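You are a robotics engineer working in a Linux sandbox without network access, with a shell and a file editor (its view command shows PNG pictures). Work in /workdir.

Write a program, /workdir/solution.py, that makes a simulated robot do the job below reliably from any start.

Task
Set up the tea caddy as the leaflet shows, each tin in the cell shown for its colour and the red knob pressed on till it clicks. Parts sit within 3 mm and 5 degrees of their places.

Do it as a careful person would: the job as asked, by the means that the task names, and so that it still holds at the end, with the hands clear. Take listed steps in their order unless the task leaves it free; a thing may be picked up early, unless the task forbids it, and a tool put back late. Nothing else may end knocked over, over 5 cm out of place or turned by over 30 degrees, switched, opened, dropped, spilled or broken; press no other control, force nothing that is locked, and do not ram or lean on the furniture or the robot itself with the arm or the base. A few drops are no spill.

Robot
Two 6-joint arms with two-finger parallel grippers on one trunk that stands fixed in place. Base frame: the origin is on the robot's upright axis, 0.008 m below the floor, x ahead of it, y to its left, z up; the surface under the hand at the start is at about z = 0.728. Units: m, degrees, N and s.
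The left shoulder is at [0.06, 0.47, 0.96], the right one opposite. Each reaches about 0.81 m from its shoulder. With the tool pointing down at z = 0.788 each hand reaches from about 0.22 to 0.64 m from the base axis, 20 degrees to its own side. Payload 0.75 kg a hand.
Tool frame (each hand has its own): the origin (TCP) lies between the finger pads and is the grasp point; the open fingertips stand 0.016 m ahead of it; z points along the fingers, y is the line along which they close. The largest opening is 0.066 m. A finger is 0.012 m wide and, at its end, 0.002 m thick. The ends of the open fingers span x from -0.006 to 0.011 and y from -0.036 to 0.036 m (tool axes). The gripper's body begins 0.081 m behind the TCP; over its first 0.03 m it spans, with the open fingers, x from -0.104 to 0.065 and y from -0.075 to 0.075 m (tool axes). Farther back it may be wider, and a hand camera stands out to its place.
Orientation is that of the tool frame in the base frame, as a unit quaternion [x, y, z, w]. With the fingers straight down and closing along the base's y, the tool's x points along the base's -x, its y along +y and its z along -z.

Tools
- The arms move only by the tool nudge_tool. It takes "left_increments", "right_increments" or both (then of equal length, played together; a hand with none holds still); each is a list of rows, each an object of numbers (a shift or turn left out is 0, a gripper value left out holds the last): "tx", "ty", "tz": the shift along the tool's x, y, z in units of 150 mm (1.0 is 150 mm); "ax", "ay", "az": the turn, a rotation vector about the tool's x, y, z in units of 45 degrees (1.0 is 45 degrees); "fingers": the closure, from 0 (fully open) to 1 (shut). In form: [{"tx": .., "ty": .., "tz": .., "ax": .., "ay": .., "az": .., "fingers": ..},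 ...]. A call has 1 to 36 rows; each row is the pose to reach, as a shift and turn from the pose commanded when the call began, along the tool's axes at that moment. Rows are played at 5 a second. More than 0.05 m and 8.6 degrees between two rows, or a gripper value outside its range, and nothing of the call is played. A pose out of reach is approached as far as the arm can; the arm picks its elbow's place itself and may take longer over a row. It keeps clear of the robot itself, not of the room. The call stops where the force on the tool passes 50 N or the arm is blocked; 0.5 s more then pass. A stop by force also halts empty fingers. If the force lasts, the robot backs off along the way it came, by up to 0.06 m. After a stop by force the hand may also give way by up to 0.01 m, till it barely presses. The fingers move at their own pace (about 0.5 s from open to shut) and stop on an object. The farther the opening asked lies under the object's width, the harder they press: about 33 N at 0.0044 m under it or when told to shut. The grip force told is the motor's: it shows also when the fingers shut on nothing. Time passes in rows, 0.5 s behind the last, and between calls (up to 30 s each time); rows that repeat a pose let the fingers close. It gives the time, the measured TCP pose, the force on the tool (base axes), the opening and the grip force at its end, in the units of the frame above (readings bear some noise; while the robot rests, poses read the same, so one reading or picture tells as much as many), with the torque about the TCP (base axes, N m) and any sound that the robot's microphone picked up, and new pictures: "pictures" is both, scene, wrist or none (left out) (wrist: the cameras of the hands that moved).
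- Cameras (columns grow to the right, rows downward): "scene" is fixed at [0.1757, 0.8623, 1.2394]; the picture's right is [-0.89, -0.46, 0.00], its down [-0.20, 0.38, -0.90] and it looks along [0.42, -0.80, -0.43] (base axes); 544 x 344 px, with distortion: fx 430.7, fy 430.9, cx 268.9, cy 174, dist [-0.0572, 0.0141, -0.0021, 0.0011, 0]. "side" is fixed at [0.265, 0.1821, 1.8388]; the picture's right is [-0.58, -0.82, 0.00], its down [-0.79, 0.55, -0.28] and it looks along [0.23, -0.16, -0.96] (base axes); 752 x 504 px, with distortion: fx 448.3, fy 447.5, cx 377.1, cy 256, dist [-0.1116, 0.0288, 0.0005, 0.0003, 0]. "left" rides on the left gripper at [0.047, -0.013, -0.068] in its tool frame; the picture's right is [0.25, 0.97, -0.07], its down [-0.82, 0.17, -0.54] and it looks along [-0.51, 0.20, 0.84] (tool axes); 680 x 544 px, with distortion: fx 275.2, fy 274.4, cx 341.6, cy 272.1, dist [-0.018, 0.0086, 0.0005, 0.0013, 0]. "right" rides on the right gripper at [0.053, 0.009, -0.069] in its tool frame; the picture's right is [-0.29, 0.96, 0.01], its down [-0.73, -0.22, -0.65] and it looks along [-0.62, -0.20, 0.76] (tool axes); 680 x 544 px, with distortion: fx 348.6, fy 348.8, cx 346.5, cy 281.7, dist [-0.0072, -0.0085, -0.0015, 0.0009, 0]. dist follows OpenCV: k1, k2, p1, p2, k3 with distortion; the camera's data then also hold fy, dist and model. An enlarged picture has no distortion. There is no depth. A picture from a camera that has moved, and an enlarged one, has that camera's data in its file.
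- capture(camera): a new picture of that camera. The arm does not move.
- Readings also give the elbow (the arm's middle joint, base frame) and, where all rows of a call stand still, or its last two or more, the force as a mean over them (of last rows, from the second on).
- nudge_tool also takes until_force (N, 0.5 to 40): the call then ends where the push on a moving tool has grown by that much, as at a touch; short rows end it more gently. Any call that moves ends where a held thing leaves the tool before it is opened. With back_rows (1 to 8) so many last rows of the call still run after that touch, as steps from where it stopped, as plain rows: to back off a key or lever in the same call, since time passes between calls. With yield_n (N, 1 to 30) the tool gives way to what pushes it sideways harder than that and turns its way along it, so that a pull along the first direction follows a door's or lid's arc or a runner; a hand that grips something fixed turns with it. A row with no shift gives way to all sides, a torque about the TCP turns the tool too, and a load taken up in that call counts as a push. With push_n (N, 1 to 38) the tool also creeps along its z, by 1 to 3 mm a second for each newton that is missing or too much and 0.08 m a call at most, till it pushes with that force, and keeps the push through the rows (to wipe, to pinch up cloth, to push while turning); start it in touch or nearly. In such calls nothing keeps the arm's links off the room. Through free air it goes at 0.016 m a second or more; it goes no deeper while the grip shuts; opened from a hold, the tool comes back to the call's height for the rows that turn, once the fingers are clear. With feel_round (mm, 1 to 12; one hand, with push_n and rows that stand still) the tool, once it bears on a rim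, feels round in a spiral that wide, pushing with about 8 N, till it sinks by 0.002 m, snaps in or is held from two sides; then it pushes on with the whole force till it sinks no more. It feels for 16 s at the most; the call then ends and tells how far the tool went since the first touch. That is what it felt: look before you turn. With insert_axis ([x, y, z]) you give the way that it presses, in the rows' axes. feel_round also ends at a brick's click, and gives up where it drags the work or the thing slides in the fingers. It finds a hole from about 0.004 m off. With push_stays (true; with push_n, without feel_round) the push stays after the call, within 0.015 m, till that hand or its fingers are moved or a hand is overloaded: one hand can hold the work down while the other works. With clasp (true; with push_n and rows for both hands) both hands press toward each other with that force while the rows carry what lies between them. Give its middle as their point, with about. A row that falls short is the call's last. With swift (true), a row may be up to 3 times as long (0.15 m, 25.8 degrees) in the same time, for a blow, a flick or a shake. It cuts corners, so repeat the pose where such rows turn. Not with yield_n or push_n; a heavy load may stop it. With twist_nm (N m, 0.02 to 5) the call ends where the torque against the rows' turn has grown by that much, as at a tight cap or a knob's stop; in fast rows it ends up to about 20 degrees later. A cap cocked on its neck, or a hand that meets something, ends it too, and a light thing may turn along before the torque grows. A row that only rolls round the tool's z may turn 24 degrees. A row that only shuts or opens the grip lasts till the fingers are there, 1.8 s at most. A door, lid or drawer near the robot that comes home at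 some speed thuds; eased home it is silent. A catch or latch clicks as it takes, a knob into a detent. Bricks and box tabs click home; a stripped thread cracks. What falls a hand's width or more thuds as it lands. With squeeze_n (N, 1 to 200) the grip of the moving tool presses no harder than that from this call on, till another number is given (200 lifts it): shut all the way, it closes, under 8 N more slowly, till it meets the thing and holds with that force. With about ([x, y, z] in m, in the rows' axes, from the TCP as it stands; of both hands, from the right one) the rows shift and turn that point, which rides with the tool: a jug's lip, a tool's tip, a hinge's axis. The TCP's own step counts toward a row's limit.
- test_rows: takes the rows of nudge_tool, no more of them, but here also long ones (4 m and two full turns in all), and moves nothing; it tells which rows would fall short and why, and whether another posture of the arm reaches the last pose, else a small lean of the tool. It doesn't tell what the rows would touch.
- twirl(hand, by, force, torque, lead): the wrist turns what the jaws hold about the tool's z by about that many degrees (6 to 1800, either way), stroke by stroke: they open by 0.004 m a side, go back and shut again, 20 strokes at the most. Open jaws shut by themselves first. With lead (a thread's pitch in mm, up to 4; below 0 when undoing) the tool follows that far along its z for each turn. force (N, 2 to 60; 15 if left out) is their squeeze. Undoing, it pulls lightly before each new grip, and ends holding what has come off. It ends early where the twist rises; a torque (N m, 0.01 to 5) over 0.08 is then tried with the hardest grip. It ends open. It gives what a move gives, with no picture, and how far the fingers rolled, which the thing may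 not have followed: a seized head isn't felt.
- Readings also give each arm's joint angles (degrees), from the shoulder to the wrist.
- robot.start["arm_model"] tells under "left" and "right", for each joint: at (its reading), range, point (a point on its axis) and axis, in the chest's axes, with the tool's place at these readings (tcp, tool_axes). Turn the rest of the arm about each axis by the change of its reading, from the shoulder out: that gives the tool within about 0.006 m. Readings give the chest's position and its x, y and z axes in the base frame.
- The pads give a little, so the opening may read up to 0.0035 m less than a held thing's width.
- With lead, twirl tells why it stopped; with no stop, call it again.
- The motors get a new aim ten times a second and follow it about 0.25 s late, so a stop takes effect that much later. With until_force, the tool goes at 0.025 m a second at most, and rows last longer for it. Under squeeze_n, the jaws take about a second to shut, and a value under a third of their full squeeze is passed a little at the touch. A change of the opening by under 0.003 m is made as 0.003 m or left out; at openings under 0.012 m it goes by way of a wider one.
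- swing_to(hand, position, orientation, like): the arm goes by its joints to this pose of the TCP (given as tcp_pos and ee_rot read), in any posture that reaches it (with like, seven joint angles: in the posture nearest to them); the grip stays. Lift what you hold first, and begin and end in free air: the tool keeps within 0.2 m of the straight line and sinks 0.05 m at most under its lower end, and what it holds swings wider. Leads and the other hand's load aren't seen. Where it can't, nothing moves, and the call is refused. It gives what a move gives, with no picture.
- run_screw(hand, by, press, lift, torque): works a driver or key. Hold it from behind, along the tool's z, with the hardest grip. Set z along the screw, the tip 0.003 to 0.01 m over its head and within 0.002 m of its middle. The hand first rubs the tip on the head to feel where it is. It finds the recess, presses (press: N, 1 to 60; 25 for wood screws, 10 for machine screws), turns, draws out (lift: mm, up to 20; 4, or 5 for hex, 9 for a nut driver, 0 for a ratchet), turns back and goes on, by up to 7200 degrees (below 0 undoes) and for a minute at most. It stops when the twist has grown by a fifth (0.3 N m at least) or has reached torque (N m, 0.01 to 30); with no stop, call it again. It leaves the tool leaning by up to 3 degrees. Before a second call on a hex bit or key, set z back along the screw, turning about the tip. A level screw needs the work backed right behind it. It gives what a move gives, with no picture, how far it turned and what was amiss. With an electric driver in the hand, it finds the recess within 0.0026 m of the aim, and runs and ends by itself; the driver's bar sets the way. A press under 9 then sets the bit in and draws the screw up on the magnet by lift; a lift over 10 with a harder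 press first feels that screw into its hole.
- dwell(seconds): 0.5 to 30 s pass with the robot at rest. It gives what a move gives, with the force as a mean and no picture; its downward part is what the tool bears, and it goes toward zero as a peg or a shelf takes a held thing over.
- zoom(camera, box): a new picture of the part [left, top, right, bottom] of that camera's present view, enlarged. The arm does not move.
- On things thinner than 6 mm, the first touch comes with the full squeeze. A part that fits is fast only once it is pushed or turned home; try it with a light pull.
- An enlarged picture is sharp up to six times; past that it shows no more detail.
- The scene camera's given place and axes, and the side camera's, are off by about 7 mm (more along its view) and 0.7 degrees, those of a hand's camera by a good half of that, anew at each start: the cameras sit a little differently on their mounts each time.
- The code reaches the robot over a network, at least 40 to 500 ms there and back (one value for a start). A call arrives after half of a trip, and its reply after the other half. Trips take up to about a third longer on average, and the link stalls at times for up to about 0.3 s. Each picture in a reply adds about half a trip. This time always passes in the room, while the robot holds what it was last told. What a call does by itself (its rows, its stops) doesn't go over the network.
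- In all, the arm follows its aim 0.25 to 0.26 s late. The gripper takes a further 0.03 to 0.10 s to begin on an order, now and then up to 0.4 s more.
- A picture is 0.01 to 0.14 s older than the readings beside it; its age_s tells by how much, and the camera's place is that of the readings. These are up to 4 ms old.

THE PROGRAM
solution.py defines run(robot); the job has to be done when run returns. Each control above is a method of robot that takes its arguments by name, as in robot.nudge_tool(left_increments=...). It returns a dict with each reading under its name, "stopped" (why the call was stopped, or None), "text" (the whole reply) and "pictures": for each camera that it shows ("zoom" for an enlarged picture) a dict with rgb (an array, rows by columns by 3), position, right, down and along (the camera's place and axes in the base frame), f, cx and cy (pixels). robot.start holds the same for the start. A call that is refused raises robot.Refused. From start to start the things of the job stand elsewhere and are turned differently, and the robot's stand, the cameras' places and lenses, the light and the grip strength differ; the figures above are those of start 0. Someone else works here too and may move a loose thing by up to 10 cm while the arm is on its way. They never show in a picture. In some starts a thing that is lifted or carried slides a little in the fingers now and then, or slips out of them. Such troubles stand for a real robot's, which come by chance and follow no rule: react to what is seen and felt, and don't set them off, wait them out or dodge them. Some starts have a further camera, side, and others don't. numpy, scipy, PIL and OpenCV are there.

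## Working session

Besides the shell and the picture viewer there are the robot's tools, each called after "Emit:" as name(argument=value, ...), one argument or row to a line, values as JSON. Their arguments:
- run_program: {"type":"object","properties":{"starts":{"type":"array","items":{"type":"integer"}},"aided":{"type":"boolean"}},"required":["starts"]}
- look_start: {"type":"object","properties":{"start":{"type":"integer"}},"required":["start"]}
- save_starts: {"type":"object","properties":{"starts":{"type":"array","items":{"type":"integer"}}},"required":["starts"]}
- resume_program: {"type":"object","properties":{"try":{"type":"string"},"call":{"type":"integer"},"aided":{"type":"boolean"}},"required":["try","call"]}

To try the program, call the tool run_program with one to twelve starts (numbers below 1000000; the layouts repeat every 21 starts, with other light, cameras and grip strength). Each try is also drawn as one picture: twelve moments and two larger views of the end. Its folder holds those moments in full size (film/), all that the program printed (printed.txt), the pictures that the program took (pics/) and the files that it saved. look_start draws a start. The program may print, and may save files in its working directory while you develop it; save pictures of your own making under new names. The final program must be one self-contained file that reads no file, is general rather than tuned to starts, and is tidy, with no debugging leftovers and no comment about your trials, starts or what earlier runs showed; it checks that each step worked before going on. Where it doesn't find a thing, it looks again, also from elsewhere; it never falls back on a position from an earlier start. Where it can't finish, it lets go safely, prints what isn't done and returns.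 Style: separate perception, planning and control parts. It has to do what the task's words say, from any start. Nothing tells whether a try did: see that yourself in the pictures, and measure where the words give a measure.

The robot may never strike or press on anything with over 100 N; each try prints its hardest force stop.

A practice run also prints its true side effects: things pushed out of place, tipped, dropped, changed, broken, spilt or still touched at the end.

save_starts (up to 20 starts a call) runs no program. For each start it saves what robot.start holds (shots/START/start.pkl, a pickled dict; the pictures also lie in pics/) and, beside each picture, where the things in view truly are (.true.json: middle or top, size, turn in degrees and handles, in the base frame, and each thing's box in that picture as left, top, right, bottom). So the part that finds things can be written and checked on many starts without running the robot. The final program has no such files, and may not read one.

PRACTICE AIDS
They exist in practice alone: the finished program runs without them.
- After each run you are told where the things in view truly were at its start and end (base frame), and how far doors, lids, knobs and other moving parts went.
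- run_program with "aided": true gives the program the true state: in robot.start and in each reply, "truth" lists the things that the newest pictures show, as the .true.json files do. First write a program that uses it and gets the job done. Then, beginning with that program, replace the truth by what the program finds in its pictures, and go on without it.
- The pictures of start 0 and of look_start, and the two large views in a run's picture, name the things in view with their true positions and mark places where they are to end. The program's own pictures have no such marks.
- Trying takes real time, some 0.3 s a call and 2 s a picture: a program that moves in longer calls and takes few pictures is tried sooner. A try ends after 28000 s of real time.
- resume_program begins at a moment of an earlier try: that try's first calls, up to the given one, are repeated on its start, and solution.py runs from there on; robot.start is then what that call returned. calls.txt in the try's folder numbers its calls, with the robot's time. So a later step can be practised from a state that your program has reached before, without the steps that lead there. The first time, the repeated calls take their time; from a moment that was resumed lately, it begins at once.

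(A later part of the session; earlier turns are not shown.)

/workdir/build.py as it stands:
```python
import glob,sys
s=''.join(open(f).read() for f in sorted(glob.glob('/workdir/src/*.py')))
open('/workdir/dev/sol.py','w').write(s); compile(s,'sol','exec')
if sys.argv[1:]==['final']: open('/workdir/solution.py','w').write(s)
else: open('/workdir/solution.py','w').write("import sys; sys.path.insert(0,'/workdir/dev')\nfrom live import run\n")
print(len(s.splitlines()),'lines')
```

View /workdir/runs/041_start258/film.png

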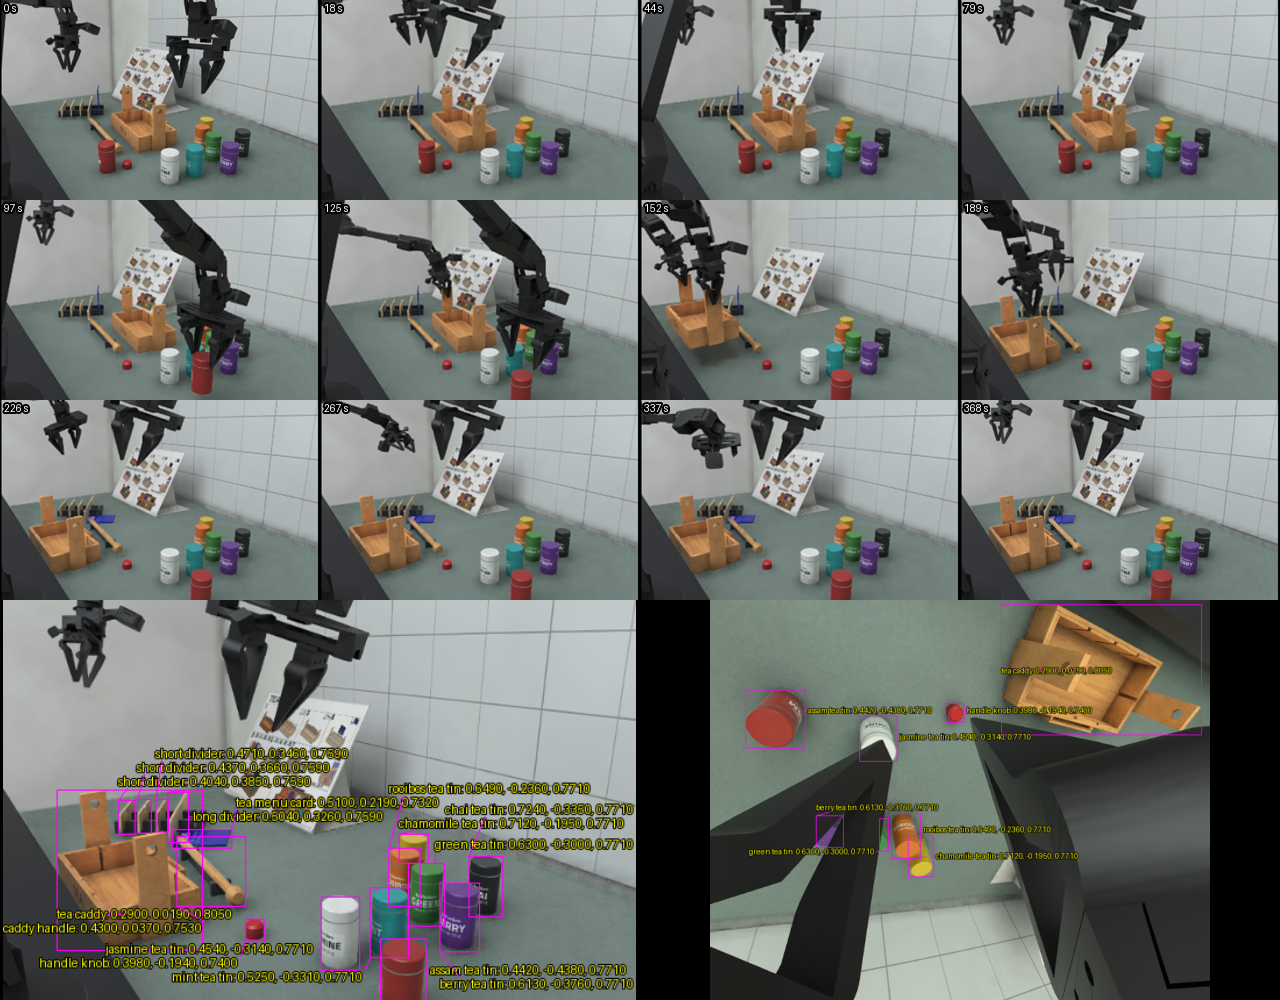

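```bash
cd /workdir && cat > dev/mkplan.py <<'E'
import json,sys,random
P={}
for s in sys.argv[1:]:
    r=random.Random(int(s)); D=[]
    def when(): return ["withdraw",0.95] if r.random()<0.3 else ["travel",round(r.uniform(0.1,0.55),2)]
    for n in ["short","long"]+[c+" tin" for c in r.sample("red green yellow teal orange purple white black".split(),3)]+["rod","knob"]: D.append([n,*when()])
    P[s]={"drop":D}
json.dump(P,open('dev/plan.json','w'))
E
python3 dev/mkplan.py 273 274 275 276 277 279 280 281 283 284 286 289 && python3 build.py
```

```text
2909 lines
```

Emit:
run_program(
  starts=[273,274,275,276,277,279,280,281,283,284,286,289],
  aided=true,
)

```text
start 273: the program ran to its end; ended at 2074 s after 1246 calls; force stops 0; side effects: none; picture: runs/042_start273/film.png
truly, at the start (base frame, m): tea caddy middle [0.593, -0.031, 0.812], turned -86.0 degrees; short divider middle [0.392, 0.352, 0.76], turned -93.0 degrees; short divider middle [0.435, 0.35, 0.76], turned -93.0 degrees; short divider middle [0.477, 0.348, 0.76], turned -93.0 degrees; long divider middle [0.52, 0.346, 0.76], turned -93.0 degrees; tea menu card middle [0.562, 0.344, 0.798], turned -93.0 degrees; assam tea tin middle [0.436, -0.408, 0.774], turned -80.0 degrees; green tea tin middle [0.694, -0.243, 0.774], turned -101.0 degrees; chamomile tea tin middle [0.569, -0.23, 0.774], turned -109.0 degrees; mint tea tin middle [0.544, -0.38, 0.774], turned -92.0 degrees; rooibos tea tin middle [0.514, -0.31, 0.774], turned -72.0 degrees; berry tea tin middle [0.353, -0.251, 0.774], turned -64.0 degrees; jasmine tea tin middle [0.63, -0.431, 0.774], turned -91.0 degrees; chai tea tin middle [0.68, -0.339, 0.774], turned -92.0 degrees; caddy handle middle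 [0.407, 0.02, 0.754], turned 167.0 degrees; handle knob middle [0.484, -0.215, 0.739], turned -127.0 degrees
truly, at the end (base frame, m): tea caddy middle [0.281, 0.044, 0.812], turned -90.0 degrees; short divider middle [0.274, -0.025, 0.76], turned 180.0 degrees; short divider middle [0.274, 0.044, 0.76], turned 0.0 degrees; short divider middle [0.275, 0.113, 0.76], turned 0.0 degrees; long divider middle [0.274, 0.044, 0.76], turned 90.0 degrees; tea menu card middle [0.355, 0.043, 0.821], turned -91.0 degrees; assam tea tin middle [0.24, 0.146, 0.782], turned -50.0 degrees; green tea tin middle [0.24, 0.077, 0.782], turned -116.0 degrees; chamomile tea tin middle [0.24, 0.009, 0.782], turned -95.0 degrees; mint tea tin middle [0.24, -0.061, 0.782], turned -151.0 degrees; rooibos tea tin middle [0.31, 0.147, 0.782], turned -12.0 degrees; berry tea tin middle [0.309, 0.078, 0.782], turned 115.0 degrees; jasmine tea tin middle [0.308, 0.008, 0.782], turned -62.0 degrees; chai tea tin middle [0.309, -0.06, 0.782], turned 129.0 degrees; caddy handle middle [0.273, 0.04, 0.871], turned 0.0 degrees; handle knob middle [0.274, 0.213, 0.871], turned 180.0 degrees
84 TEST. travel<hover<fetch<slot_in| 240 TEST. travel<hover<fetch<slot_in| 279 something is in the left hand's way. settle<insert<slot_in| 416 TEST. move_by<withdraw<fetch<lower_tin| 494 TEST. move_by<withdraw<fetch<lower_tin| 728 TEST. move_by<withdraw<fetch<lower_tin| 785 TEST. move_by<withdraw<fetch<thread_ro| 914  rod doesn't go in. lead_through<thread_rod| 1017  rod doesn't go in. lead_through<thread_rod| 1151 TEST. travel<hover<fetch<park<plan_sma| 1161  knob lies another way round. size_up<reach_for<pick<fetch<par| DONE 1242 JUDGE n=16 worst teal tin 1.9 tinbelief 1.1

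start 274: the program ran to its end; ended at 1777 s after 1104 calls; force stops 0; side effects: none; picture: runs/042_start274/film.png
truly, at the start (base frame, m): tea caddy middle [0.593, 0.037, 0.805], turned -91.0 degrees; short divider middle [0.523, 0.42, 0.754], turned -117.0 degrees; short divider middle [0.561, 0.4, 0.754], turned -117.0 degrees; short divider middle [0.599, 0.381, 0.754], turned -117.0 degrees; long divider middle [0.637, 0.362, 0.754], turned -117.0 degrees; tea menu card middle [0.674, 0.342, 0.791], turned -117.0 degrees; assam tea tin middle [0.357, -0.154, 0.767], turned -141.0 degrees; green tea tin middle [0.743, -0.331, 0.767], turned -86.0 degrees; chamomile tea tin middle [0.618, -0.352, 0.767], turned -73.0 degrees; mint tea tin middle [0.415, -0.393, 0.767], turned -149.0 degrees; rooibos tea tin middle [0.672, -0.25, 0.767], turned -117.0 degrees; berry tea tin middle [0.578, -0.204, 0.767], turned -79.0 degrees; jasmine tea tin middle [0.587, -0.277, 0.767], turned -167.0 degrees; chai tea tin middle [0.717, -0.165, 0.767], turned -96.0 degrees; caddy handle middle [0.435, 0.049, 0.747], turned 11.0 degrees; handle knob middle [0.492, -0.157, 0.733], turned -127.0 degrees
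truly, at the end (base frame, m): tea caddy middle [0.265, 0.0, 0.805], turned -93.0 degrees; short divider middle [0.255, -0.069, 0.754], turned -3.0 degrees; short divider middle [0.258, 0.0, 0.754], turned 177.0 degrees; short divider middle [0.262, 0.069, 0.754], turned -3.0 degrees; long divider middle [0.258, 0.0, 0.754], turned 87.0 degrees; tea menu card middle [0.337, -0.005, 0.815], turned -93.0 degrees; assam tea tin middle [0.224, 0.106, 0.775], turned -151.0 degrees; green tea tin middle [0.222, 0.036, 0.775], turned -12.0 degrees; chamomile tea tin middle [0.217, -0.032, 0.775], turned -141.0 degrees; mint tea tin middle [0.217, -0.103, 0.775], turned 144.0 degrees; rooibos tea tin middle [0.291, 0.102, 0.775], turned -88.0 degrees; berry tea tin middle [0.289, 0.035, 0.775], turned -115.0 degrees; jasmine tea tin middle [0.286, -0.035, 0.775], turned -157.0 degrees; chai tea tin middle [0.282, -0.106, 0.775], turned 39.0 degrees; caddy handle middle [0.259, -0.004, 0.864], turned 178.0 degrees; handle knob middle [0.492, -0.157, 0.733], turned -127.0 degrees
103 TEST. travel<hover<fetch<slot_in| 253 TEST. move_by<withdraw<fetch<slot_in| 577 TEST. move_by<withdraw<fetch<lower_tin| 655 DROP play<follow<travel<hover<fetch<l| 752 TEST. move_by<withdraw<fetch<lower_tin| 770 DROP play<follow<travel<hover<fetch<l| 840 TEST. travel<hover<fetch<lower_tin<sta| 902 TEST. travel<hover<fetch<thread_rod| 1019  hands can't reach the caddy. plan_drawing<plan_drawing_near<b| 1026  hands can't reach the caddy. plan_drawing<plan_drawing_near<b| 1035  hands can't reach the caddy. plan_drawing<plan_drawing_near<b| 1044  hands can't reach the caddy. plan_drawing<plan_drawing_near<b| 1053  hands can't reach the caddy. plan_drawing<plan_drawing_near<b| 1062  hands can't reach the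 caddy. plan_drawing<plan_drawing_near<b| 1071  hands can't reach the caddy. plan_drawing<plan_drawing_near<b| 1080  hands can't reach the caddy. plan_drawing<plan_drawing_near<b| 1089  hands can't reach the caddy. plan_drawing<plan_drawing_near<b| 1098  hands can't reach the caddy. plan_drawing<plan_drawing_near<b| GAVE UP JUDGE n=15 worst black tin 6.4 tinbelief 7.1

start 275: the program ran to its end; ended at 975 s after 547 calls; force stops 0; side effects: none; picture: runs/042_start275/film.png
truly, at the start (base frame, m): tea caddy middle [0.6, 0.033, 0.803], turned -107.0 degrees; short divider middle [0.471, 0.421, 0.753], turned -105.0 degrees; short divider middle [0.511, 0.411, 0.753], turned -105.0 degrees; short divider middle [0.55, 0.4, 0.753], turned -105.0 degrees; long divider middle [0.589, 0.389, 0.753], turned -105.0 degrees; tea menu card middle [0.628, 0.378, 0.789], turned -105.0 degrees; assam tea tin middle [0.53, -0.171, 0.766], turned -107.0 degrees; green tea tin middle [0.571, -0.383, 0.766], turned -109.0 degrees; chamomile tea tin middle [0.439, -0.347, 0.766], turned -49.0 degrees; mint tea tin middle [0.726, -0.233, 0.766], turned -131.0 degrees; rooibos tea tin middle [0.747, -0.349, 0.766], turned -117.0 degrees; berry tea tin middle [0.631, -0.163, 0.766], turned -63.0 degrees; jasmine tea tin middle [0.437, -0.26, 0.766], turned -119.0 degrees; chai tea tin middle [0.557, -0.261, 0.766], turned -82.0 degrees; caddy handle middle [0.446, 0.045, 0.747], turned 176.0 degrees; handle knob middle [0.414, -0.19, 0.733], turned -103.0 degrees
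truly, at the end (base frame, m): tea caddy middle [0.297, 0.021, 0.802], turned -90.0 degrees; short divider middle [0.291, -0.045, 0.753], turned 180.0 degrees; short divider middle [0.291, 0.021, 0.753], turned 0.0 degrees; short divider middle [0.291, 0.087, 0.753], turned 0.0 degrees; long divider middle [0.291, 0.021, 0.753], turned -90.0 degrees; tea menu card middle [0.368, 0.021, 0.812], turned -91.0 degrees; assam tea tin middle [0.53, -0.171, 0.766], turned -107.0 degrees; green tea tin middle [0.572, -0.383, 0.766], turned -108.0 degrees; chamomile tea tin middle [0.439, -0.347, 0.766], turned -49.0 degrees; mint tea tin middle [0.726, -0.233, 0.766], turned -131.0 degrees; rooibos tea tin middle [0.747, -0.349, 0.766], turned -117.0 degrees; berry tea tin middle [0.631, -0.163, 0.766], turned -63.0 degrees; jasmine tea tin middle [0.414, -0.221, 0.766], turned -118.0 degrees; chai tea tin middle [0.557, -0.261, 0.766], turned -82.0 degrees; caddy handle middle [0.446, 0.045, 0.747], turned 176.0 degrees; handle knob middle [0.509, -0.381, 0.737], turned -51.0 degrees
34  orange tin isn't found. survey| 114 TEST. travel<hover<fetch<slot_in| 266 TEST. move_by<withdraw<fetch<slot_in| 365  orange tin unseen. track<size_up<reach_for<pick<fet| 375  orange tin unseen. track<size_up<reach_for<pick<fet| 386  orange tin unseen. track<size_up<reach_for<pick<fet| 398  orange tin unseen. track<size_up<reach_for<pick<fet| 409  orange tin unseen. track<size_up<reach_for<pick<fet| 419 no free way for the left hand. travel<hover<reach_for<pick<fetc| 426  left hand can't get at the orange tin. plan_access<plan_small<lower_tin| 446 TEST. travel<hover<fetch<park<plan_sma| 532 no grip for the orange tin. plan_small<lower_tin<stand_in| 541  orange tin unseen. track<size_up<reach_for<pick<fet|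 GAVE UP JUDGE n=7 worst orange tin 481.6 tinbelief 502.5

start 276: the program ran to its end; ended at 1637 s after 1016 calls; force stops 0; side effects: none; picture: runs/042_start276/film.png
truly, at the start (base frame, m): tea caddy middle [0.598, 0.06, 0.79], turned -105.0 degrees; short divider middle [0.495, 0.379, 0.745], turned -82.0 degrees; short divider middle [0.533, 0.378, 0.745], turned -82.0 degrees; short divider middle [0.568, 0.4, 0.745], turned -82.0 degrees; long divider middle [0.607, 0.388, 0.745], turned -82.0 degrees; tea menu card middle [0.644, 0.394, 0.778], turned -82.0 degrees; assam tea tin middle [0.612, -0.118, 0.757], turned -117.0 degrees; green tea tin middle [0.391, -0.284, 0.757], turned -118.0 degrees; chamomile tea tin middle [0.484, -0.337, 0.757], turned -111.0 degrees; mint tea tin middle [0.523, -0.252, 0.757], turned -150.0 degrees; rooibos tea tin middle [0.471, -0.094, 0.757], turned -99.0 degrees; berry tea tin middle [0.613, -0.269, 0.757], turned -126.0 degrees; jasmine tea tin middle [0.637, -0.378, 0.757], turned -136.0 degrees; chai tea tin middle [0.344, -0.161, 0.757], turned -119.0 degrees; caddy handle middle [0.463, 0.111, 0.739], turned -7.0 degrees; handle knob middle [0.434, -0.161, 0.727], turned -106.0 degrees
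truly, at the end (base frame, m): tea caddy middle [0.303, 0.025, 0.79], turned -90.0 degrees; short divider middle [0.298, -0.036, 0.745], turned 0.0 degrees; short divider middle [0.298, 0.025, 0.745], turned 0.0 degrees; short divider middle [0.298, 0.086, 0.745], turned -180.0 degrees; long divider middle [0.298, 0.024, 0.745], turned 90.0 degrees; tea menu card middle [0.369, 0.026, 0.799], turned -90.0 degrees; assam tea tin middle [0.268, 0.116, 0.764], turned 66.0 degrees; green tea tin middle [0.267, 0.055, 0.764], turned -102.0 degrees; chamomile tea tin middle [0.268, -0.006, 0.764], turned -80.0 degrees; mint tea tin middle [0.267, -0.066, 0.764], turned 128.0 degrees; rooibos tea tin middle [0.328, 0.116, 0.764], turned -77.0 degrees; berry tea tin middle [0.329, 0.055, 0.764], turned -70.0 degrees; jasmine tea tin middle [0.33, -0.006, 0.764], turned -121.0 degrees; chai tea tin middle [0.328, -0.067, 0.764], turned 106.0 degrees; caddy handle middle [0.297, 0.022, 0.842], turned -180.0 degrees; handle knob middle [0.297, 0.174, 0.842], turned -180.0 degrees
114 TEST. travel<hover<fetch<slot_in| 121 no grip for the short divider. plan_lift<pass_on<plan_plate<slo| 128 no grip for the short divider. plan_lift<pass_on<plan_plate<slo| 149  short divider unseen. take<pick<pass_on<plan_plate<slo| 303 TEST. travel<hover<fetch<slot_in| 439 TEST. move_by<withdraw<fetch<lower_tin| 449  teal tin unseen. size_up<reach_for<pick<fetch<par| 634 TEST. travel<hover<fetch<lower_tin<sta| 692 TEST. move_by<withdraw<fetch<lower_tin| 811 TEST. travel<hover<fetch<thread_rod| 926 TEST. move_by<withdraw<fetch<park<plan| DONE 1012 JUDGE n=16 worst white tin 1.8 tinbelief 0.9

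start 277: the program ran to its end; ended at 566 s after 295 calls; force stops 0; side effects: none; picture: runs/042_start277/film.png
truly, at the start (base frame, m): tea caddy middle [0.621, 0.12, 0.812], turned -84.0 degrees; short divider middle [0.427, 0.394, 0.761], turned -72.0 degrees; short divider middle [0.467, 0.406, 0.761], turned -72.0 degrees; short divider middle [0.507, 0.419, 0.761], turned -72.0 degrees; long divider middle [0.547, 0.432, 0.761], turned -72.0 degrees; tea menu card middle [0.587, 0.445, 0.799], turned -72.0 degrees; assam tea tin middle [0.576, -0.214, 0.774], turned -131.0 degrees; green tea tin middle [0.718, -0.123, 0.774], turned -73.0 degrees; chamomile tea tin middle [0.652, -0.341, 0.774], turned -43.0 degrees; mint tea tin middle [0.612, -0.104, 0.774], turned -100.0 degrees; rooibos tea tin middle [0.672, -0.252, 0.774], turned -87.0 degrees; berry tea tin middle [0.494, -0.326, 0.774], turned -74.0 degrees; jasmine tea tin middle [0.423, -0.168, 0.774], turned -101.0 degrees; chai tea tin middle [0.751, -0.238, 0.774], turned -110.0 degrees; caddy handle middle [0.478, 0.102, 0.755], turned -1.0 degrees; handle knob middle [0.366, 0.022, 0.741], turned -112.0 degrees
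truly, at the end (base frame, m): tea caddy middle [0.299, 0.021, 0.812], turned -90.0 degrees; short divider middle [0.427, 0.374, 0.767], turned -78.0 degrees; short divider middle [0.445, 0.403, 0.761], turned -78.0 degrees; short divider middle [0.486, 0.412, 0.761], turned -78.0 degrees; long divider middle [0.527, 0.421, 0.761], turned -78.0 degrees; tea menu card middle [0.567, 0.432, 0.799], turned -78.0 degrees; assam tea tin middle [0.576, -0.214, 0.774], turned -131.0 degrees; green tea tin middle [0.718, -0.123, 0.774], turned -73.0 degrees; chamomile tea tin middle [0.652, -0.341, 0.774], turned -43.0 degrees; mint tea tin middle [0.612, -0.104, 0.774], turned -100.0 degrees; rooibos tea tin middle [0.672, -0.252, 0.774], turned -87.0 degrees; berry tea tin middle [0.494, -0.326, 0.774], turned -74.0 degrees; jasmine tea tin middle [0.49, -0.125, 0.774], turned -107.0 degrees; chai tea tin middle [0.751, -0.238, 0.774], turned -110.0 degrees; caddy handle middle [0.478, 0.102, 0.755], turned -1.0 degrees; handle knob middle [0.361, 0.258, 0.741], turned -143.0 degrees
43 TEST. move_by<withdraw<fetch<park<clea| 52  white tin unseen. track<size_up<reach_for<pick<fet| 80 TEST. travel<hover<fetch<park<clear_be| 163 TEST. travel<hover<fetch<slot_in| 183  short divider unseen. take<pick<pass_on<plan_plate<slo| 201  short divider unseen. take<pick<pass_on<plan_plate<slo| 221  short divider unseen. take<pick<pass_on<plan_plate<slo| 246  short divider unseen. take<pick<pass_on<plan_plate<slo| 267  short divider unseen. take<pick<pass_on<plan_plate<slo| 288  short divider unseen. take<pick<pass_on<plan_plate<slo| GAVE UP JUDGE n=1 worst caddy 0.0

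start 279: the program ran to its end; ended at 2027 s after 1080 calls; force stops 0; side effects: none; picture: runs/042_start279/film.png
truly, at the start (base frame, m): tea caddy middle [0.565, -0.02, 0.805], turned -99.0 degrees; short divider middle [0.404, 0.379, 0.759], turned -117.0 degrees; short divider middle [0.439, 0.362, 0.759], turned -117.0 degrees; short divider middle [0.473, 0.344, 0.759], turned -117.0 degrees; long divider middle [0.508, 0.327, 0.759], turned -117.0 degrees; tea menu card middle [0.542, 0.31, 0.793], turned -117.0 degrees; assam tea tin middle [0.347, -0.175, 0.771], turned -133.0 degrees; green tea tin middle [0.63, -0.3, 0.771], turned -49.0 degrees; chamomile tea tin middle [0.712, -0.195, 0.771], turned -31.0 degrees; mint tea tin middle [0.525, -0.331, 0.771], turned -112.0 degrees; rooibos tea tin middle [0.649, -0.236, 0.771], turned -80.0 degrees; berry tea tin middle [0.613, -0.376, 0.771], turned -86.0 degrees; jasmine tea tin middle [0.454, -0.314, 0.771], turned -98.0 degrees; chai tea tin middle [0.724, -0.335, 0.771], turned -79.0 degrees; caddy handle middle [0.432, 0.038, 0.753], turned -7.0 degrees; handle knob middle [0.398, -0.194, 0.74], turned -94.0 degrees
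truly, at the end (base frame, m): tea caddy middle [0.288, 0.02, 0.805], turned -89.0 degrees; short divider middle [0.283, -0.043, 0.759], turned 1.0 degrees; short divider middle [0.282, 0.02, 0.759], turned -179.0 degrees; short divider middle [0.281, 0.082, 0.759], turned 1.0 degrees; long divider middle [0.282, 0.019, 0.759], turned -89.0 degrees; tea menu card middle [0.355, 0.021, 0.814], turned -89.0 degrees; assam tea tin middle [0.251, 0.113, 0.778], turned 106.0 degrees; green tea tin middle [0.251, 0.051, 0.778], turned -18.0 degrees; chamomile tea tin middle [0.252, -0.012, 0.778], turned 40.0 degrees; mint tea tin middle [0.253, -0.075, 0.778], turned -175.0 degrees; rooibos tea tin middle [0.311, 0.114, 0.778], turned -95.0 degrees; berry tea tin middle [0.313, 0.053, 0.778], turned -71.0 degrees; jasmine tea tin middle [0.313, -0.011, 0.778], turned -53.0 degrees; chai tea tin middle [0.316, -0.074, 0.778], turned -139.0 degrees; caddy handle middle [0.283, 0.017, 0.859], turned 1.0 degrees; handle knob middle [0.281, 0.173, 0.859], turned -179.0 degrees
48 TEST. move_by<withdraw<fetch<park<clea| 107 TEST. travel<hover<fetch<slot_in| 116 no grip for the short divider. plan_lift<pass_on<plan_plate<slo| 123 no grip for the short divider. plan_lift<pass_on<plan_plate<slo| 287 TEST. travel<hover<fetch<slot_in| 297  long divider unseen. track<size_up<reach_for<pick<pas| 306  long divider unseen. track<size_up<reach_for<pick<pas| 466 TEST. move_by<withdraw<fetch<lower_tin| 475  white tin lies another way round. size_up<reach_for<pick<fetch<par| 486  white tin lies another way round. size_up<reach_for<pick<fetch<par| 506  white tin unseen. take<pick<fetch<lower_tin<stand_| 518  white tin unseen. track<reach_for<pick<fetch<lower| 532  white tin lies another way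 round. size_up<reach_for<pick<fetch<par| 548  white tin lies another way round. size_up<reach_for<pick<fetch<par| 595  black tin unseen. track<size_up<reach_for<pick<fet| 763 TEST. travel<hover<fetch<lower_tin<sta| 869 TEST. move_by<withdraw<fetch<thread_ro| 989 TEST. travel<hover<fetch<park<plan_sma| DONE 1076 JUDGE n=16 worst purple tin 1.7 tinbelief 1.1

start 280: the program ran to its end; ended at 572 s after 303 calls; force stops 0; side effects: none; picture: runs/042_start280/film.png
truly, at the start (base frame, m): tea caddy middle [0.582, 0.062, 0.786], turned -76.0 degrees; short divider middle [0.405, 0.376, 0.741], turned -101.0 degrees; short divider middle [0.441, 0.369, 0.741], turned -101.0 degrees; short divider middle [0.477, 0.358, 0.741], turned -102.0 degrees; long divider middle [0.514, 0.354, 0.741], turned -101.0 degrees; tea menu card middle [0.55, 0.347, 0.774], turned -101.0 degrees; assam tea tin middle [0.546, -0.196, 0.752], turned -123.0 degrees; green tea tin middle [0.58, -0.391, 0.752], turned -59.0 degrees; chamomile tea tin middle [0.682, -0.277, 0.752], turned -85.0 degrees; mint tea tin middle [0.638, -0.408, 0.752], turned -60.0 degrees; rooibos tea tin middle [0.585, -0.303, 0.752], turned -97.0 degrees; berry tea tin middle [0.365, -0.263, 0.752], turned -41.0 degrees; jasmine tea tin middle [0.633, -0.198, 0.752], turned -125.0 degrees; chai tea tin middle [0.493, -0.287, 0.752], turned -93.0 degrees; caddy handle middle [0.405, 0.023, 0.735], turned 176.0 degrees; handle knob middle [0.428, -0.155, 0.723], turned -73.0 degrees
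truly, at the end (base frame, m): tea caddy middle [0.277, 0.018, 0.786], turned -90.0 degrees; short divider middle [0.273, -0.042, 0.741], turned -180.0 degrees; short divider middle [0.272, 0.019, 0.741], turned 0.0 degrees; short divider middle [0.273, 0.078, 0.741], turned -180.0 degrees; long divider middle [0.523, 0.355, 0.759], turned -99.0 degrees; tea menu card middle [0.547, 0.348, 0.774], turned -101.0 degrees; assam tea tin middle [0.546, -0.196, 0.752], turned -123.0 degrees; green tea tin middle [0.58, -0.391, 0.752], turned -59.0 degrees; chamomile tea tin middle [0.682, -0.277, 0.752], turned -85.0 degrees; mint tea tin middle [0.638, -0.408, 0.752], turned -60.0 degrees; rooibos tea tin middle [0.585, -0.303, 0.752], turned -97.0 degrees; berry tea tin middle [0.365, -0.263, 0.752], turned -41.0 degrees; jasmine tea tin middle [0.633, -0.198, 0.752], turned -125.0 degrees; chai tea tin middle [0.493, -0.287, 0.752], turned -93.0 degrees; caddy handle middle [0.405, 0.023, 0.735], turned 176.0 degrees; handle knob middle [0.428, -0.155, 0.723], turned -73.0 degrees
82 TEST. travel<hover<fetch<slot_in| 220 TEST. travel<hover<fetch<slot_in| 227 no grip for the long divider. nearer_rack<plan_plate<slot_in| 234 no grip for the long divider. nearer_rack<plan_plate<slot_in| 243 no grip for the long divider. nearer_rack<plan_plate<slot_in| 252 no grip for the long divider. nearer_rack<plan_plate<slot_in| 261 no grip for the long divider. nearer_rack<plan_plate<slot_in| 270 no grip for the long divider. nearer_rack<plan_plate<slot_in| 279 no grip for the long divider. nearer_rack<plan_plate<slot_in| 288 no grip for the long divider. nearer_rack<plan_plate<slot_in| 297 no grip for the long divider. nearer_rack<plan_plate<slot_in| GAVE UP JUDGE n=4 worst caddy 0.9

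start 281: the program ran to its end; ended at 1441 s after 946 calls; force stops 0; side effects: none; picture: runs/042_start281/film.png
truly, at the start (base frame, m): tea caddy middle [0.622, 0.097, 0.792], turned -103.0 degrees; short divider middle [0.49, 0.427, 0.742], turned -106.0 degrees; short divider middle [0.53, 0.42, 0.742], turned -106.0 degrees; short divider middle [0.57, 0.409, 0.742], turned -106.0 degrees; long divider middle [0.609, 0.397, 0.742], turned -106.0 degrees; tea menu card middle [0.648, 0.386, 0.779], turned -106.0 degrees; assam tea tin middle [0.635, -0.176, 0.755], turned -114.0 degrees; green tea tin middle [0.561, -0.371, 0.755], turned -126.0 degrees; chamomile tea tin middle [0.431, -0.365, 0.755], turned -81.0 degrees; mint tea tin middle [0.433, -0.249, 0.755], turned -101.0 degrees; rooibos tea tin middle [0.725, -0.152, 0.755], turned -72.0 degrees; berry tea tin middle [0.737, -0.247, 0.755], turned -76.0 degrees; jasmine tea tin middle [0.549, -0.249, 0.755], turned -123.0 degrees; chai tea tin middle [0.624, -0.247, 0.755], turned -89.0 degrees; caddy handle middle [0.468, 0.136, 0.736], turned 177.0 degrees; handle knob middle [0.57, -0.154, 0.722], turned -85.0 degrees
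truly, at the end (base frame, m): tea caddy middle [0.305, 0.018, 0.792], turned -90.0 degrees; short divider middle [0.299, -0.048, 0.742], turned 180.0 degrees; short divider middle [0.299, 0.018, 0.742], turned 180.0 degrees; short divider middle [0.3, 0.085, 0.742], turned 180.0 degrees; long divider middle [0.299, 0.018, 0.742], turned 90.0 degrees; tea menu card middle [0.377, 0.019, 0.801], turned -90.0 degrees; assam tea tin middle [0.462, -0.138, 0.755], turned -103.0 degrees; green tea tin middle [0.545, -0.398, 0.755], turned -66.0 degrees; chamomile tea tin middle [0.431, -0.365, 0.755], turned -81.0 degrees; mint tea tin middle [0.433, -0.249, 0.755], turned -101.0 degrees; rooibos tea tin middle [0.333, 0.118, 0.763], turned 17.0 degrees; berry tea tin middle [0.703, -0.189, 0.736], turned -151.0 degrees; jasmine tea tin middle [0.485, -0.498, 0.755], turned -147.0 degrees; chai tea tin middle [0.607, -0.502, 0.755], turned -100.0 degrees; caddy handle middle [0.469, 0.136, 0.736], turned 176.0 degrees; handle knob middle [0.322, -0.22, 0.722], turned -42.0 degrees
81 TEST. move_by<withdraw<fetch<slot_in| 223 TEST. travel<hover<fetch<slot_in| 445 DROP play<follow<travel<hover<fetch<l| 486 TEST. move_by<withdraw<fetch<park<plan| 503 DROP play<follow<move_by<withdraw<fet| 542 TEST. travel<hover<fetch<park<plan_sma| 564 DROP play<follow<settle<park<plan_sma| 582 TEST. travel<hover<fetch<park<plan_sma| 669 DROP play<follow<move_by<withdraw<fet| 725  green tin unseen. track<park<plan_small<lower_tin<| 836 no grip for the purple tin. plan_small<lower_tin<stand_in| 940 no grip for the purple tin. plan_small<lower_tin<stand_in| GAVE UP JUDGE n=7 worst card 1.3 tinbelief 0.2

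start 283: the program ran to its end; ended at 1155 s after 543 calls; force stops 0; side effects: none; picture: runs/042_start283/film.png
truly, at the start (base frame, m): tea caddy middle [0.558, 0.011, 0.8], turned -119.0 degrees; short divider middle [0.395, 0.334, 0.752], turned -83.0 degrees; short divider middle [0.434, 0.339, 0.752], turned -83.0 degrees; short divider middle [0.472, 0.344, 0.752], turned -83.0 degrees; long divider middle [0.511, 0.349, 0.752], turned -83.0 degrees; tea menu card middle [0.55, 0.354, 0.787], turned -83.0 degrees; assam tea tin middle [0.67, -0.401, 0.765], turned -102.0 degrees; green tea tin middle [0.499, -0.416, 0.765], turned -111.0 degrees; chamomile tea tin middle [0.515, -0.206, 0.765], turned -66.0 degrees; mint tea tin middle [0.392, -0.436, 0.765], turned -91.0 degrees; rooibos tea tin middle [0.341, -0.201, 0.765], turned -129.0 degrees; berry tea tin middle [0.509, -0.309, 0.765], turned -57.0 degrees; jasmine tea tin middle [0.656, -0.235, 0.765], turned -112.0 degrees; chai tea tin middle [0.601, -0.322, 0.765], turned -68.0 degrees; caddy handle middle [0.412, 0.067, 0.746], turned 164.0 degrees; handle knob middle [0.423, -0.188, 0.733], turned -114.0 degrees
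truly, at the end (base frame, m): tea caddy middle [0.271, 0.014, 0.8], turned -91.0 degrees; short divider middle [0.264, -0.049, 0.752], turned -1.0 degrees; short divider middle [0.265, 0.014, 0.752], turned -1.0 degrees; short divider middle [0.267, 0.078, 0.752], turned -1.0 degrees; long divider middle [0.265, 0.015, 0.752], turned 89.0 degrees; tea menu card middle [0.337, 0.011, 0.808], turned -91.0 degrees; assam tea tin middle [0.67, -0.401, 0.765], turned -102.0 degrees; green tea tin middle [0.499, -0.416, 0.765], turned -111.0 degrees; chamomile tea tin middle [0.515, -0.206, 0.765], turned -66.0 degrees; mint tea tin middle [0.392, -0.436, 0.765], turned -91.0 degrees; rooibos tea tin middle [0.513, -0.023, 0.765], turned 129.0 degrees; berry tea tin middle [0.509, -0.309, 0.765], turned -57.0 degrees; jasmine tea tin middle [0.656, -0.235, 0.765], turned -112.0 degrees; chai tea tin middle [0.601, -0.322, 0.765], turned -68.0 degrees; caddy handle middle [0.426, 0.049, 0.743], turned 5.0 degrees; handle knob middle [0.423, -0.188, 0.733], turned -114.0 degrees
88 TEST. travel<hover<fetch<slot_in| 95 no grip for the short divider. plan_lift<pass_on<plan_plate<slo| 102 no grip for the short divider. plan_lift<pass_on<plan_plate<slo| 111 no grip for the short divider. plan_lift<pass_on<plan_plate<slo| 120 no grip for the short divider. plan_lift<pass_on<plan_plate<slo| 129 no grip for the short divider. plan_lift<pass_on<plan_plate<slo| 294 TEST. travel<hover<fetch<slot_in| 301 no grip for the long divider. plan_lift<pass_on<plan_plate<slo| 308 no grip for the long divider. plan_lift<pass_on<plan_plate<slo| 423 TEST. travel<hover<fetch<lower_tin<sta| 432  orange tin unseen. track<size_up<reach_for<pick<fet| 441  orange tin unseen. track<size_up<reach_for<pick<fet|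 453  orange tin unseen. track<size_up<reach_for<pick<fet| 465  orange tin unseen. track<size_up<reach_for<pick<fet| 476  orange tin unseen. track<size_up<reach_for<pick<fet| 487  orange tin unseen. track<size_up<reach_for<pick<fet| 506  orange tin unseen. track<reach_for<pick<fetch<lower| 518  orange tin unseen. track<size_up<reach_for<pick<low| 536  orange tin unseen. track<reach_for<pick<fetch<lower| GAVE UP JUDGE n=7 worst orange tin 187.7 tinbelief 190.9

start 284: the program ran to its end; ended at 1551 s after 1070 calls; force stops 0; side effects: none; picture: runs/042_start284/film.png
truly, at the start (base frame, m): tea caddy middle [0.617, 0.07, 0.802], turned -84.0 degrees; short divider middle [0.451, 0.394, 0.751], turned -63.0 degrees; short divider middle [0.489, 0.413, 0.751], turned -63.0 degrees; short divider middle [0.526, 0.432, 0.751], turned -63.0 degrees; long divider middle [0.564, 0.452, 0.751], turned -63.0 degrees; tea menu card middle [0.601, 0.471, 0.788], turned -63.0 degrees; assam tea tin middle [0.447, -0.298, 0.764], turned -131.0 degrees; green tea tin middle [0.653, -0.339, 0.764], turned -111.0 degrees; chamomile tea tin middle [0.753, -0.227, 0.764], turned -58.0 degrees; mint tea tin middle [0.379, -0.19, 0.764], turned -98.0 degrees; rooibos tea tin middle [0.584, -0.221, 0.764], turned -52.0 degrees; berry tea tin middle [0.693, -0.133, 0.764], turned -88.0 degrees; jasmine tea tin middle [0.662, -0.246, 0.764], turned -100.0 degrees; chai tea tin middle [0.544, -0.128, 0.764], turned -79.0 degrees; caddy handle middle [0.43, 0.053, 0.744], turned -159.0 degrees; handle knob middle [0.464, -0.196, 0.73], turned -116.0 degrees
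truly, at the end (base frame, m): tea caddy middle [0.279, 0.018, 0.802], turned -91.0 degrees; short divider middle [0.272, -0.051, 0.751], turned 179.0 degrees; short divider middle [0.273, 0.018, 0.751], turned -1.0 degrees; short divider middle [0.275, 0.087, 0.751], turned -1.0 degrees; long divider middle [0.273, 0.019, 0.751], turned -91.0 degrees; tea menu card middle [0.353, 0.016, 0.812], turned -91.0 degrees; assam tea tin middle [0.241, 0.122, 0.772], turned -47.0 degrees; green tea tin middle [0.24, 0.053, 0.772], turned -96.0 degrees; chamomile tea tin middle [0.238, -0.015, 0.772], turned -102.0 degrees; mint tea tin middle [0.237, -0.084, 0.772], turned 162.0 degrees; rooibos tea tin middle [0.309, 0.121, 0.772], turned -36.0 degrees; berry tea tin middle [0.309, 0.051, 0.772], turned -89.0 degrees; jasmine tea tin middle [0.307, -0.017, 0.772], turned -70.0 degrees; chai tea tin middle [0.306, -0.084, 0.772], turned 146.0 degrees; caddy handle middle [0.273, 0.015, 0.861], turned 179.0 degrees; handle knob middle [0.277, 0.187, 0.861], turned 179.0 degrees
108 TEST. travel<hover<fetch<slot_in| 264 TEST. move_by<withdraw<fetch<slot_in| 506 TEST. move_by<withdraw<fetch<lower_tin| 597 TEST. travel<hover<fetch<lower_tin<sta| 707 TEST. move_by<withdraw<fetch<park<plan| 746 DROP play<follow<move_by<withdraw<fet| 862 TEST. travel<hover<fetch<thread_rod| 980 TEST. travel<hover<fetch<park<plan_sma| DONE 1066 JUDGE n=16 worst purple tin 1.3 tinbelief 1.3

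start 286: the program ran to its end; ended at 1395 s after 970 calls; force stops 0; side effects: tea tin0 was dropped, not set down; tea tin2 was dropped, not set down; tea long was dropped, not set down; picture: runs/042_start286/film.png
truly, at the start (base frame, m): tea caddy middle [0.585, -0.05, 0.79], turned -116.0 degrees; short divider middle [0.475, 0.318, 0.741], turned -104.0 degrees; short divider middle [0.514, 0.308, 0.741], turned -104.0 degrees; short divider middle [0.553, 0.299, 0.741], turned -104.0 degrees; long divider middle [0.592, 0.289, 0.741], turned -104.0 degrees; tea menu card middle [0.631, 0.279, 0.776], turned -104.0 degrees; assam tea tin middle [0.52, -0.409, 0.753], turned -142.0 degrees; green tea tin middle [0.703, -0.281, 0.753], turned -81.0 degrees; chamomile tea tin middle [0.344, -0.242, 0.753], turned -92.0 degrees; mint tea tin middle [0.636, -0.251, 0.753], turned -83.0 degrees; rooibos tea tin middle [0.537, -0.326, 0.753], turned -81.0 degrees; berry tea tin middle [0.396, -0.426, 0.753], turned -92.0 degrees; jasmine tea tin middle [0.596, -0.451, 0.753], turned -107.0 degrees; chai tea tin middle [0.698, -0.354, 0.753], turned -107.0 degrees; caddy handle middle [0.452, 0.005, 0.735], turned 165.0 degrees; handle knob middle [0.543, -0.263, 0.721], turned -74.0 degrees
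truly, at the end (base frame, m): tea caddy middle [0.295, 0.02, 0.79], turned -90.0 degrees; short divider middle [0.289, -0.045, 0.741], turned 180.0 degrees; short divider middle [0.289, 0.02, 0.741], turned 0.0 degrees; short divider middle [0.289, 0.085, 0.741], turned 0.0 degrees; long divider middle [0.288, 0.02, 0.741], turned 90.0 degrees; tea menu card middle [0.367, 0.021, 0.799], turned -90.0 degrees; assam tea tin middle [0.257, 0.118, 0.761], turned 56.0 degrees; green tea tin middle [0.257, 0.053, 0.761], turned -6.0 degrees; chamomile tea tin middle [0.256, -0.013, 0.761], turned 31.0 degrees; mint tea tin middle [0.257, -0.078, 0.761], turned -158.0 degrees; rooibos tea tin middle [0.322, 0.119, 0.761], turned -21.0 degrees; berry tea tin middle [0.322, 0.052, 0.761], turned -122.0 degrees; jasmine tea tin middle [0.322, -0.014, 0.761], turned -77.0 degrees; chai tea tin middle [0.322, -0.078, 0.761], turned 163.0 degrees; caddy handle middle [0.288, 0.017, 0.845], turned 180.0 degrees; handle knob middle [0.288, 0.18, 0.845], turned 180.0 degrees
81 TEST. travel<hover<fetch<slot_in| 220 TEST. travel<hover<fetch<slot_in| 477 TEST. move_by<withdraw<fetch<lower_tin| 531 TEST. travel<hover<fetch<lower_tin<sta| 640 TEST. travel<hover<fetch<lower_tin<sta| 650  yellow tin unseen. track<size_up<reach_for<pick<fet| 763 TEST. travel<hover<fetch<thread_rod| 880 TEST. travel<hover<fetch<park<plan_sma| DONE 966 JUDGE n=16 worst card 2.2 tinbelief 0.8

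start 289: the program ran to its end; ended at 1849 s after 984 calls; force stops 1, the hardest at 50 N; side effects: none; picture: runs/042_start289/film.png
truly, at the start (base frame, m): tea caddy middle [0.585, -0.062, 0.791], turned -90.0 degrees; short divider middle [0.463, 0.266, 0.745], turned -64.0 degrees; short divider middle [0.497, 0.283, 0.745], turned -64.0 degrees; short divider middle [0.531, 0.299, 0.745], turned -64.0 degrees; long divider middle [0.565, 0.316, 0.745], turned -64.0 degrees; tea menu card middle [0.599, 0.332, 0.779], turned -64.0 degrees; assam tea tin middle [0.646, -0.398, 0.757], turned -117.0 degrees; green tea tin middle [0.582, -0.486, 0.757], turned -105.0 degrees; chamomile tea tin middle [0.587, -0.285, 0.757], turned -49.0 degrees; mint tea tin middle [0.49, -0.381, 0.757], turned -105.0 degrees; rooibos tea tin middle [0.709, -0.152, 0.757], turned -83.0 degrees; berry tea tin middle [0.412, -0.367, 0.757], turned -34.0 degrees; jasmine tea tin middle [0.33, -0.331, 0.757], turned -134.0 degrees; chai tea tin middle [0.387, -0.436, 0.757], turned -53.0 degrees; caddy handle middle [0.439, -0.052, 0.739], turned 1.0 degrees; handle knob middle [0.445, -0.286, 0.727], turned -79.0 degrees
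truly, at the end (base frame, m): tea caddy middle [0.3, 0.023, 0.791], turned -89.0 degrees; short divider middle [0.296, -0.039, 0.745], turned 1.0 degrees; short divider middle [0.295, 0.022, 0.745], turned 1.0 degrees; short divider middle [0.294, 0.084, 0.745], turned -179.0 degrees; long divider middle [0.295, 0.022, 0.745], turned -89.0 degrees; tea menu card middle [0.366, 0.024, 0.799], turned -88.0 degrees; assam tea tin middle [0.262, 0.114, 0.764], turned -57.0 degrees; green tea tin middle [0.264, 0.053, 0.764], turned -60.0 degrees; chamomile tea tin middle [0.265, -0.009, 0.764], turned -13.0 degrees; mint tea tin middle [0.267, -0.07, 0.764], turned -165.0 degrees; rooibos tea tin middle [0.324, 0.115, 0.764], turned 82.0 degrees; berry tea tin middle [0.326, 0.054, 0.764], turned -94.0 degrees; jasmine tea tin middle [0.326, -0.007, 0.764], turned 9.0 degrees; chai tea tin middle [0.328, -0.068, 0.764], turned -143.0 degrees; caddy handle middle [0.294, 0.019, 0.843], turned -179.0 degrees; handle knob middle [0.291, 0.173, 0.843], turned -179.0 degrees
88 TEST. move_by<withdraw<fetch<slot_in| 228 TEST. travel<hover<fetch<slot_in| 252 stopped in row 2 (left hand): the force on the tool passed its limit at 50 N (the play<follow<settle<reach_for<pic| 260 no grip for the long divider. plan_lift<pass_on<plan_plate<slo| 412 TEST. travel<hover<fetch<lower_tin<sta| 483 TEST. travel<hover<fetch<lower_tin<sta| 504 DROP play<follow<move_by<withdraw<fet| 522 DROP play<follow<move_by<withdraw<fet| 570 TEST. move_by<withdraw<fetch<lower_tin| 769 TEST. move_by<withdraw<fetch<thread_ro| 890 TEST. travel<hover<fetch<park<plan_sma| 900  knob lies another way round. size_up<reach_for<pick<fetch<par| DONE 980 JUDGE n=16 worst purple tin 1.4 tinbelief 1.2
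```

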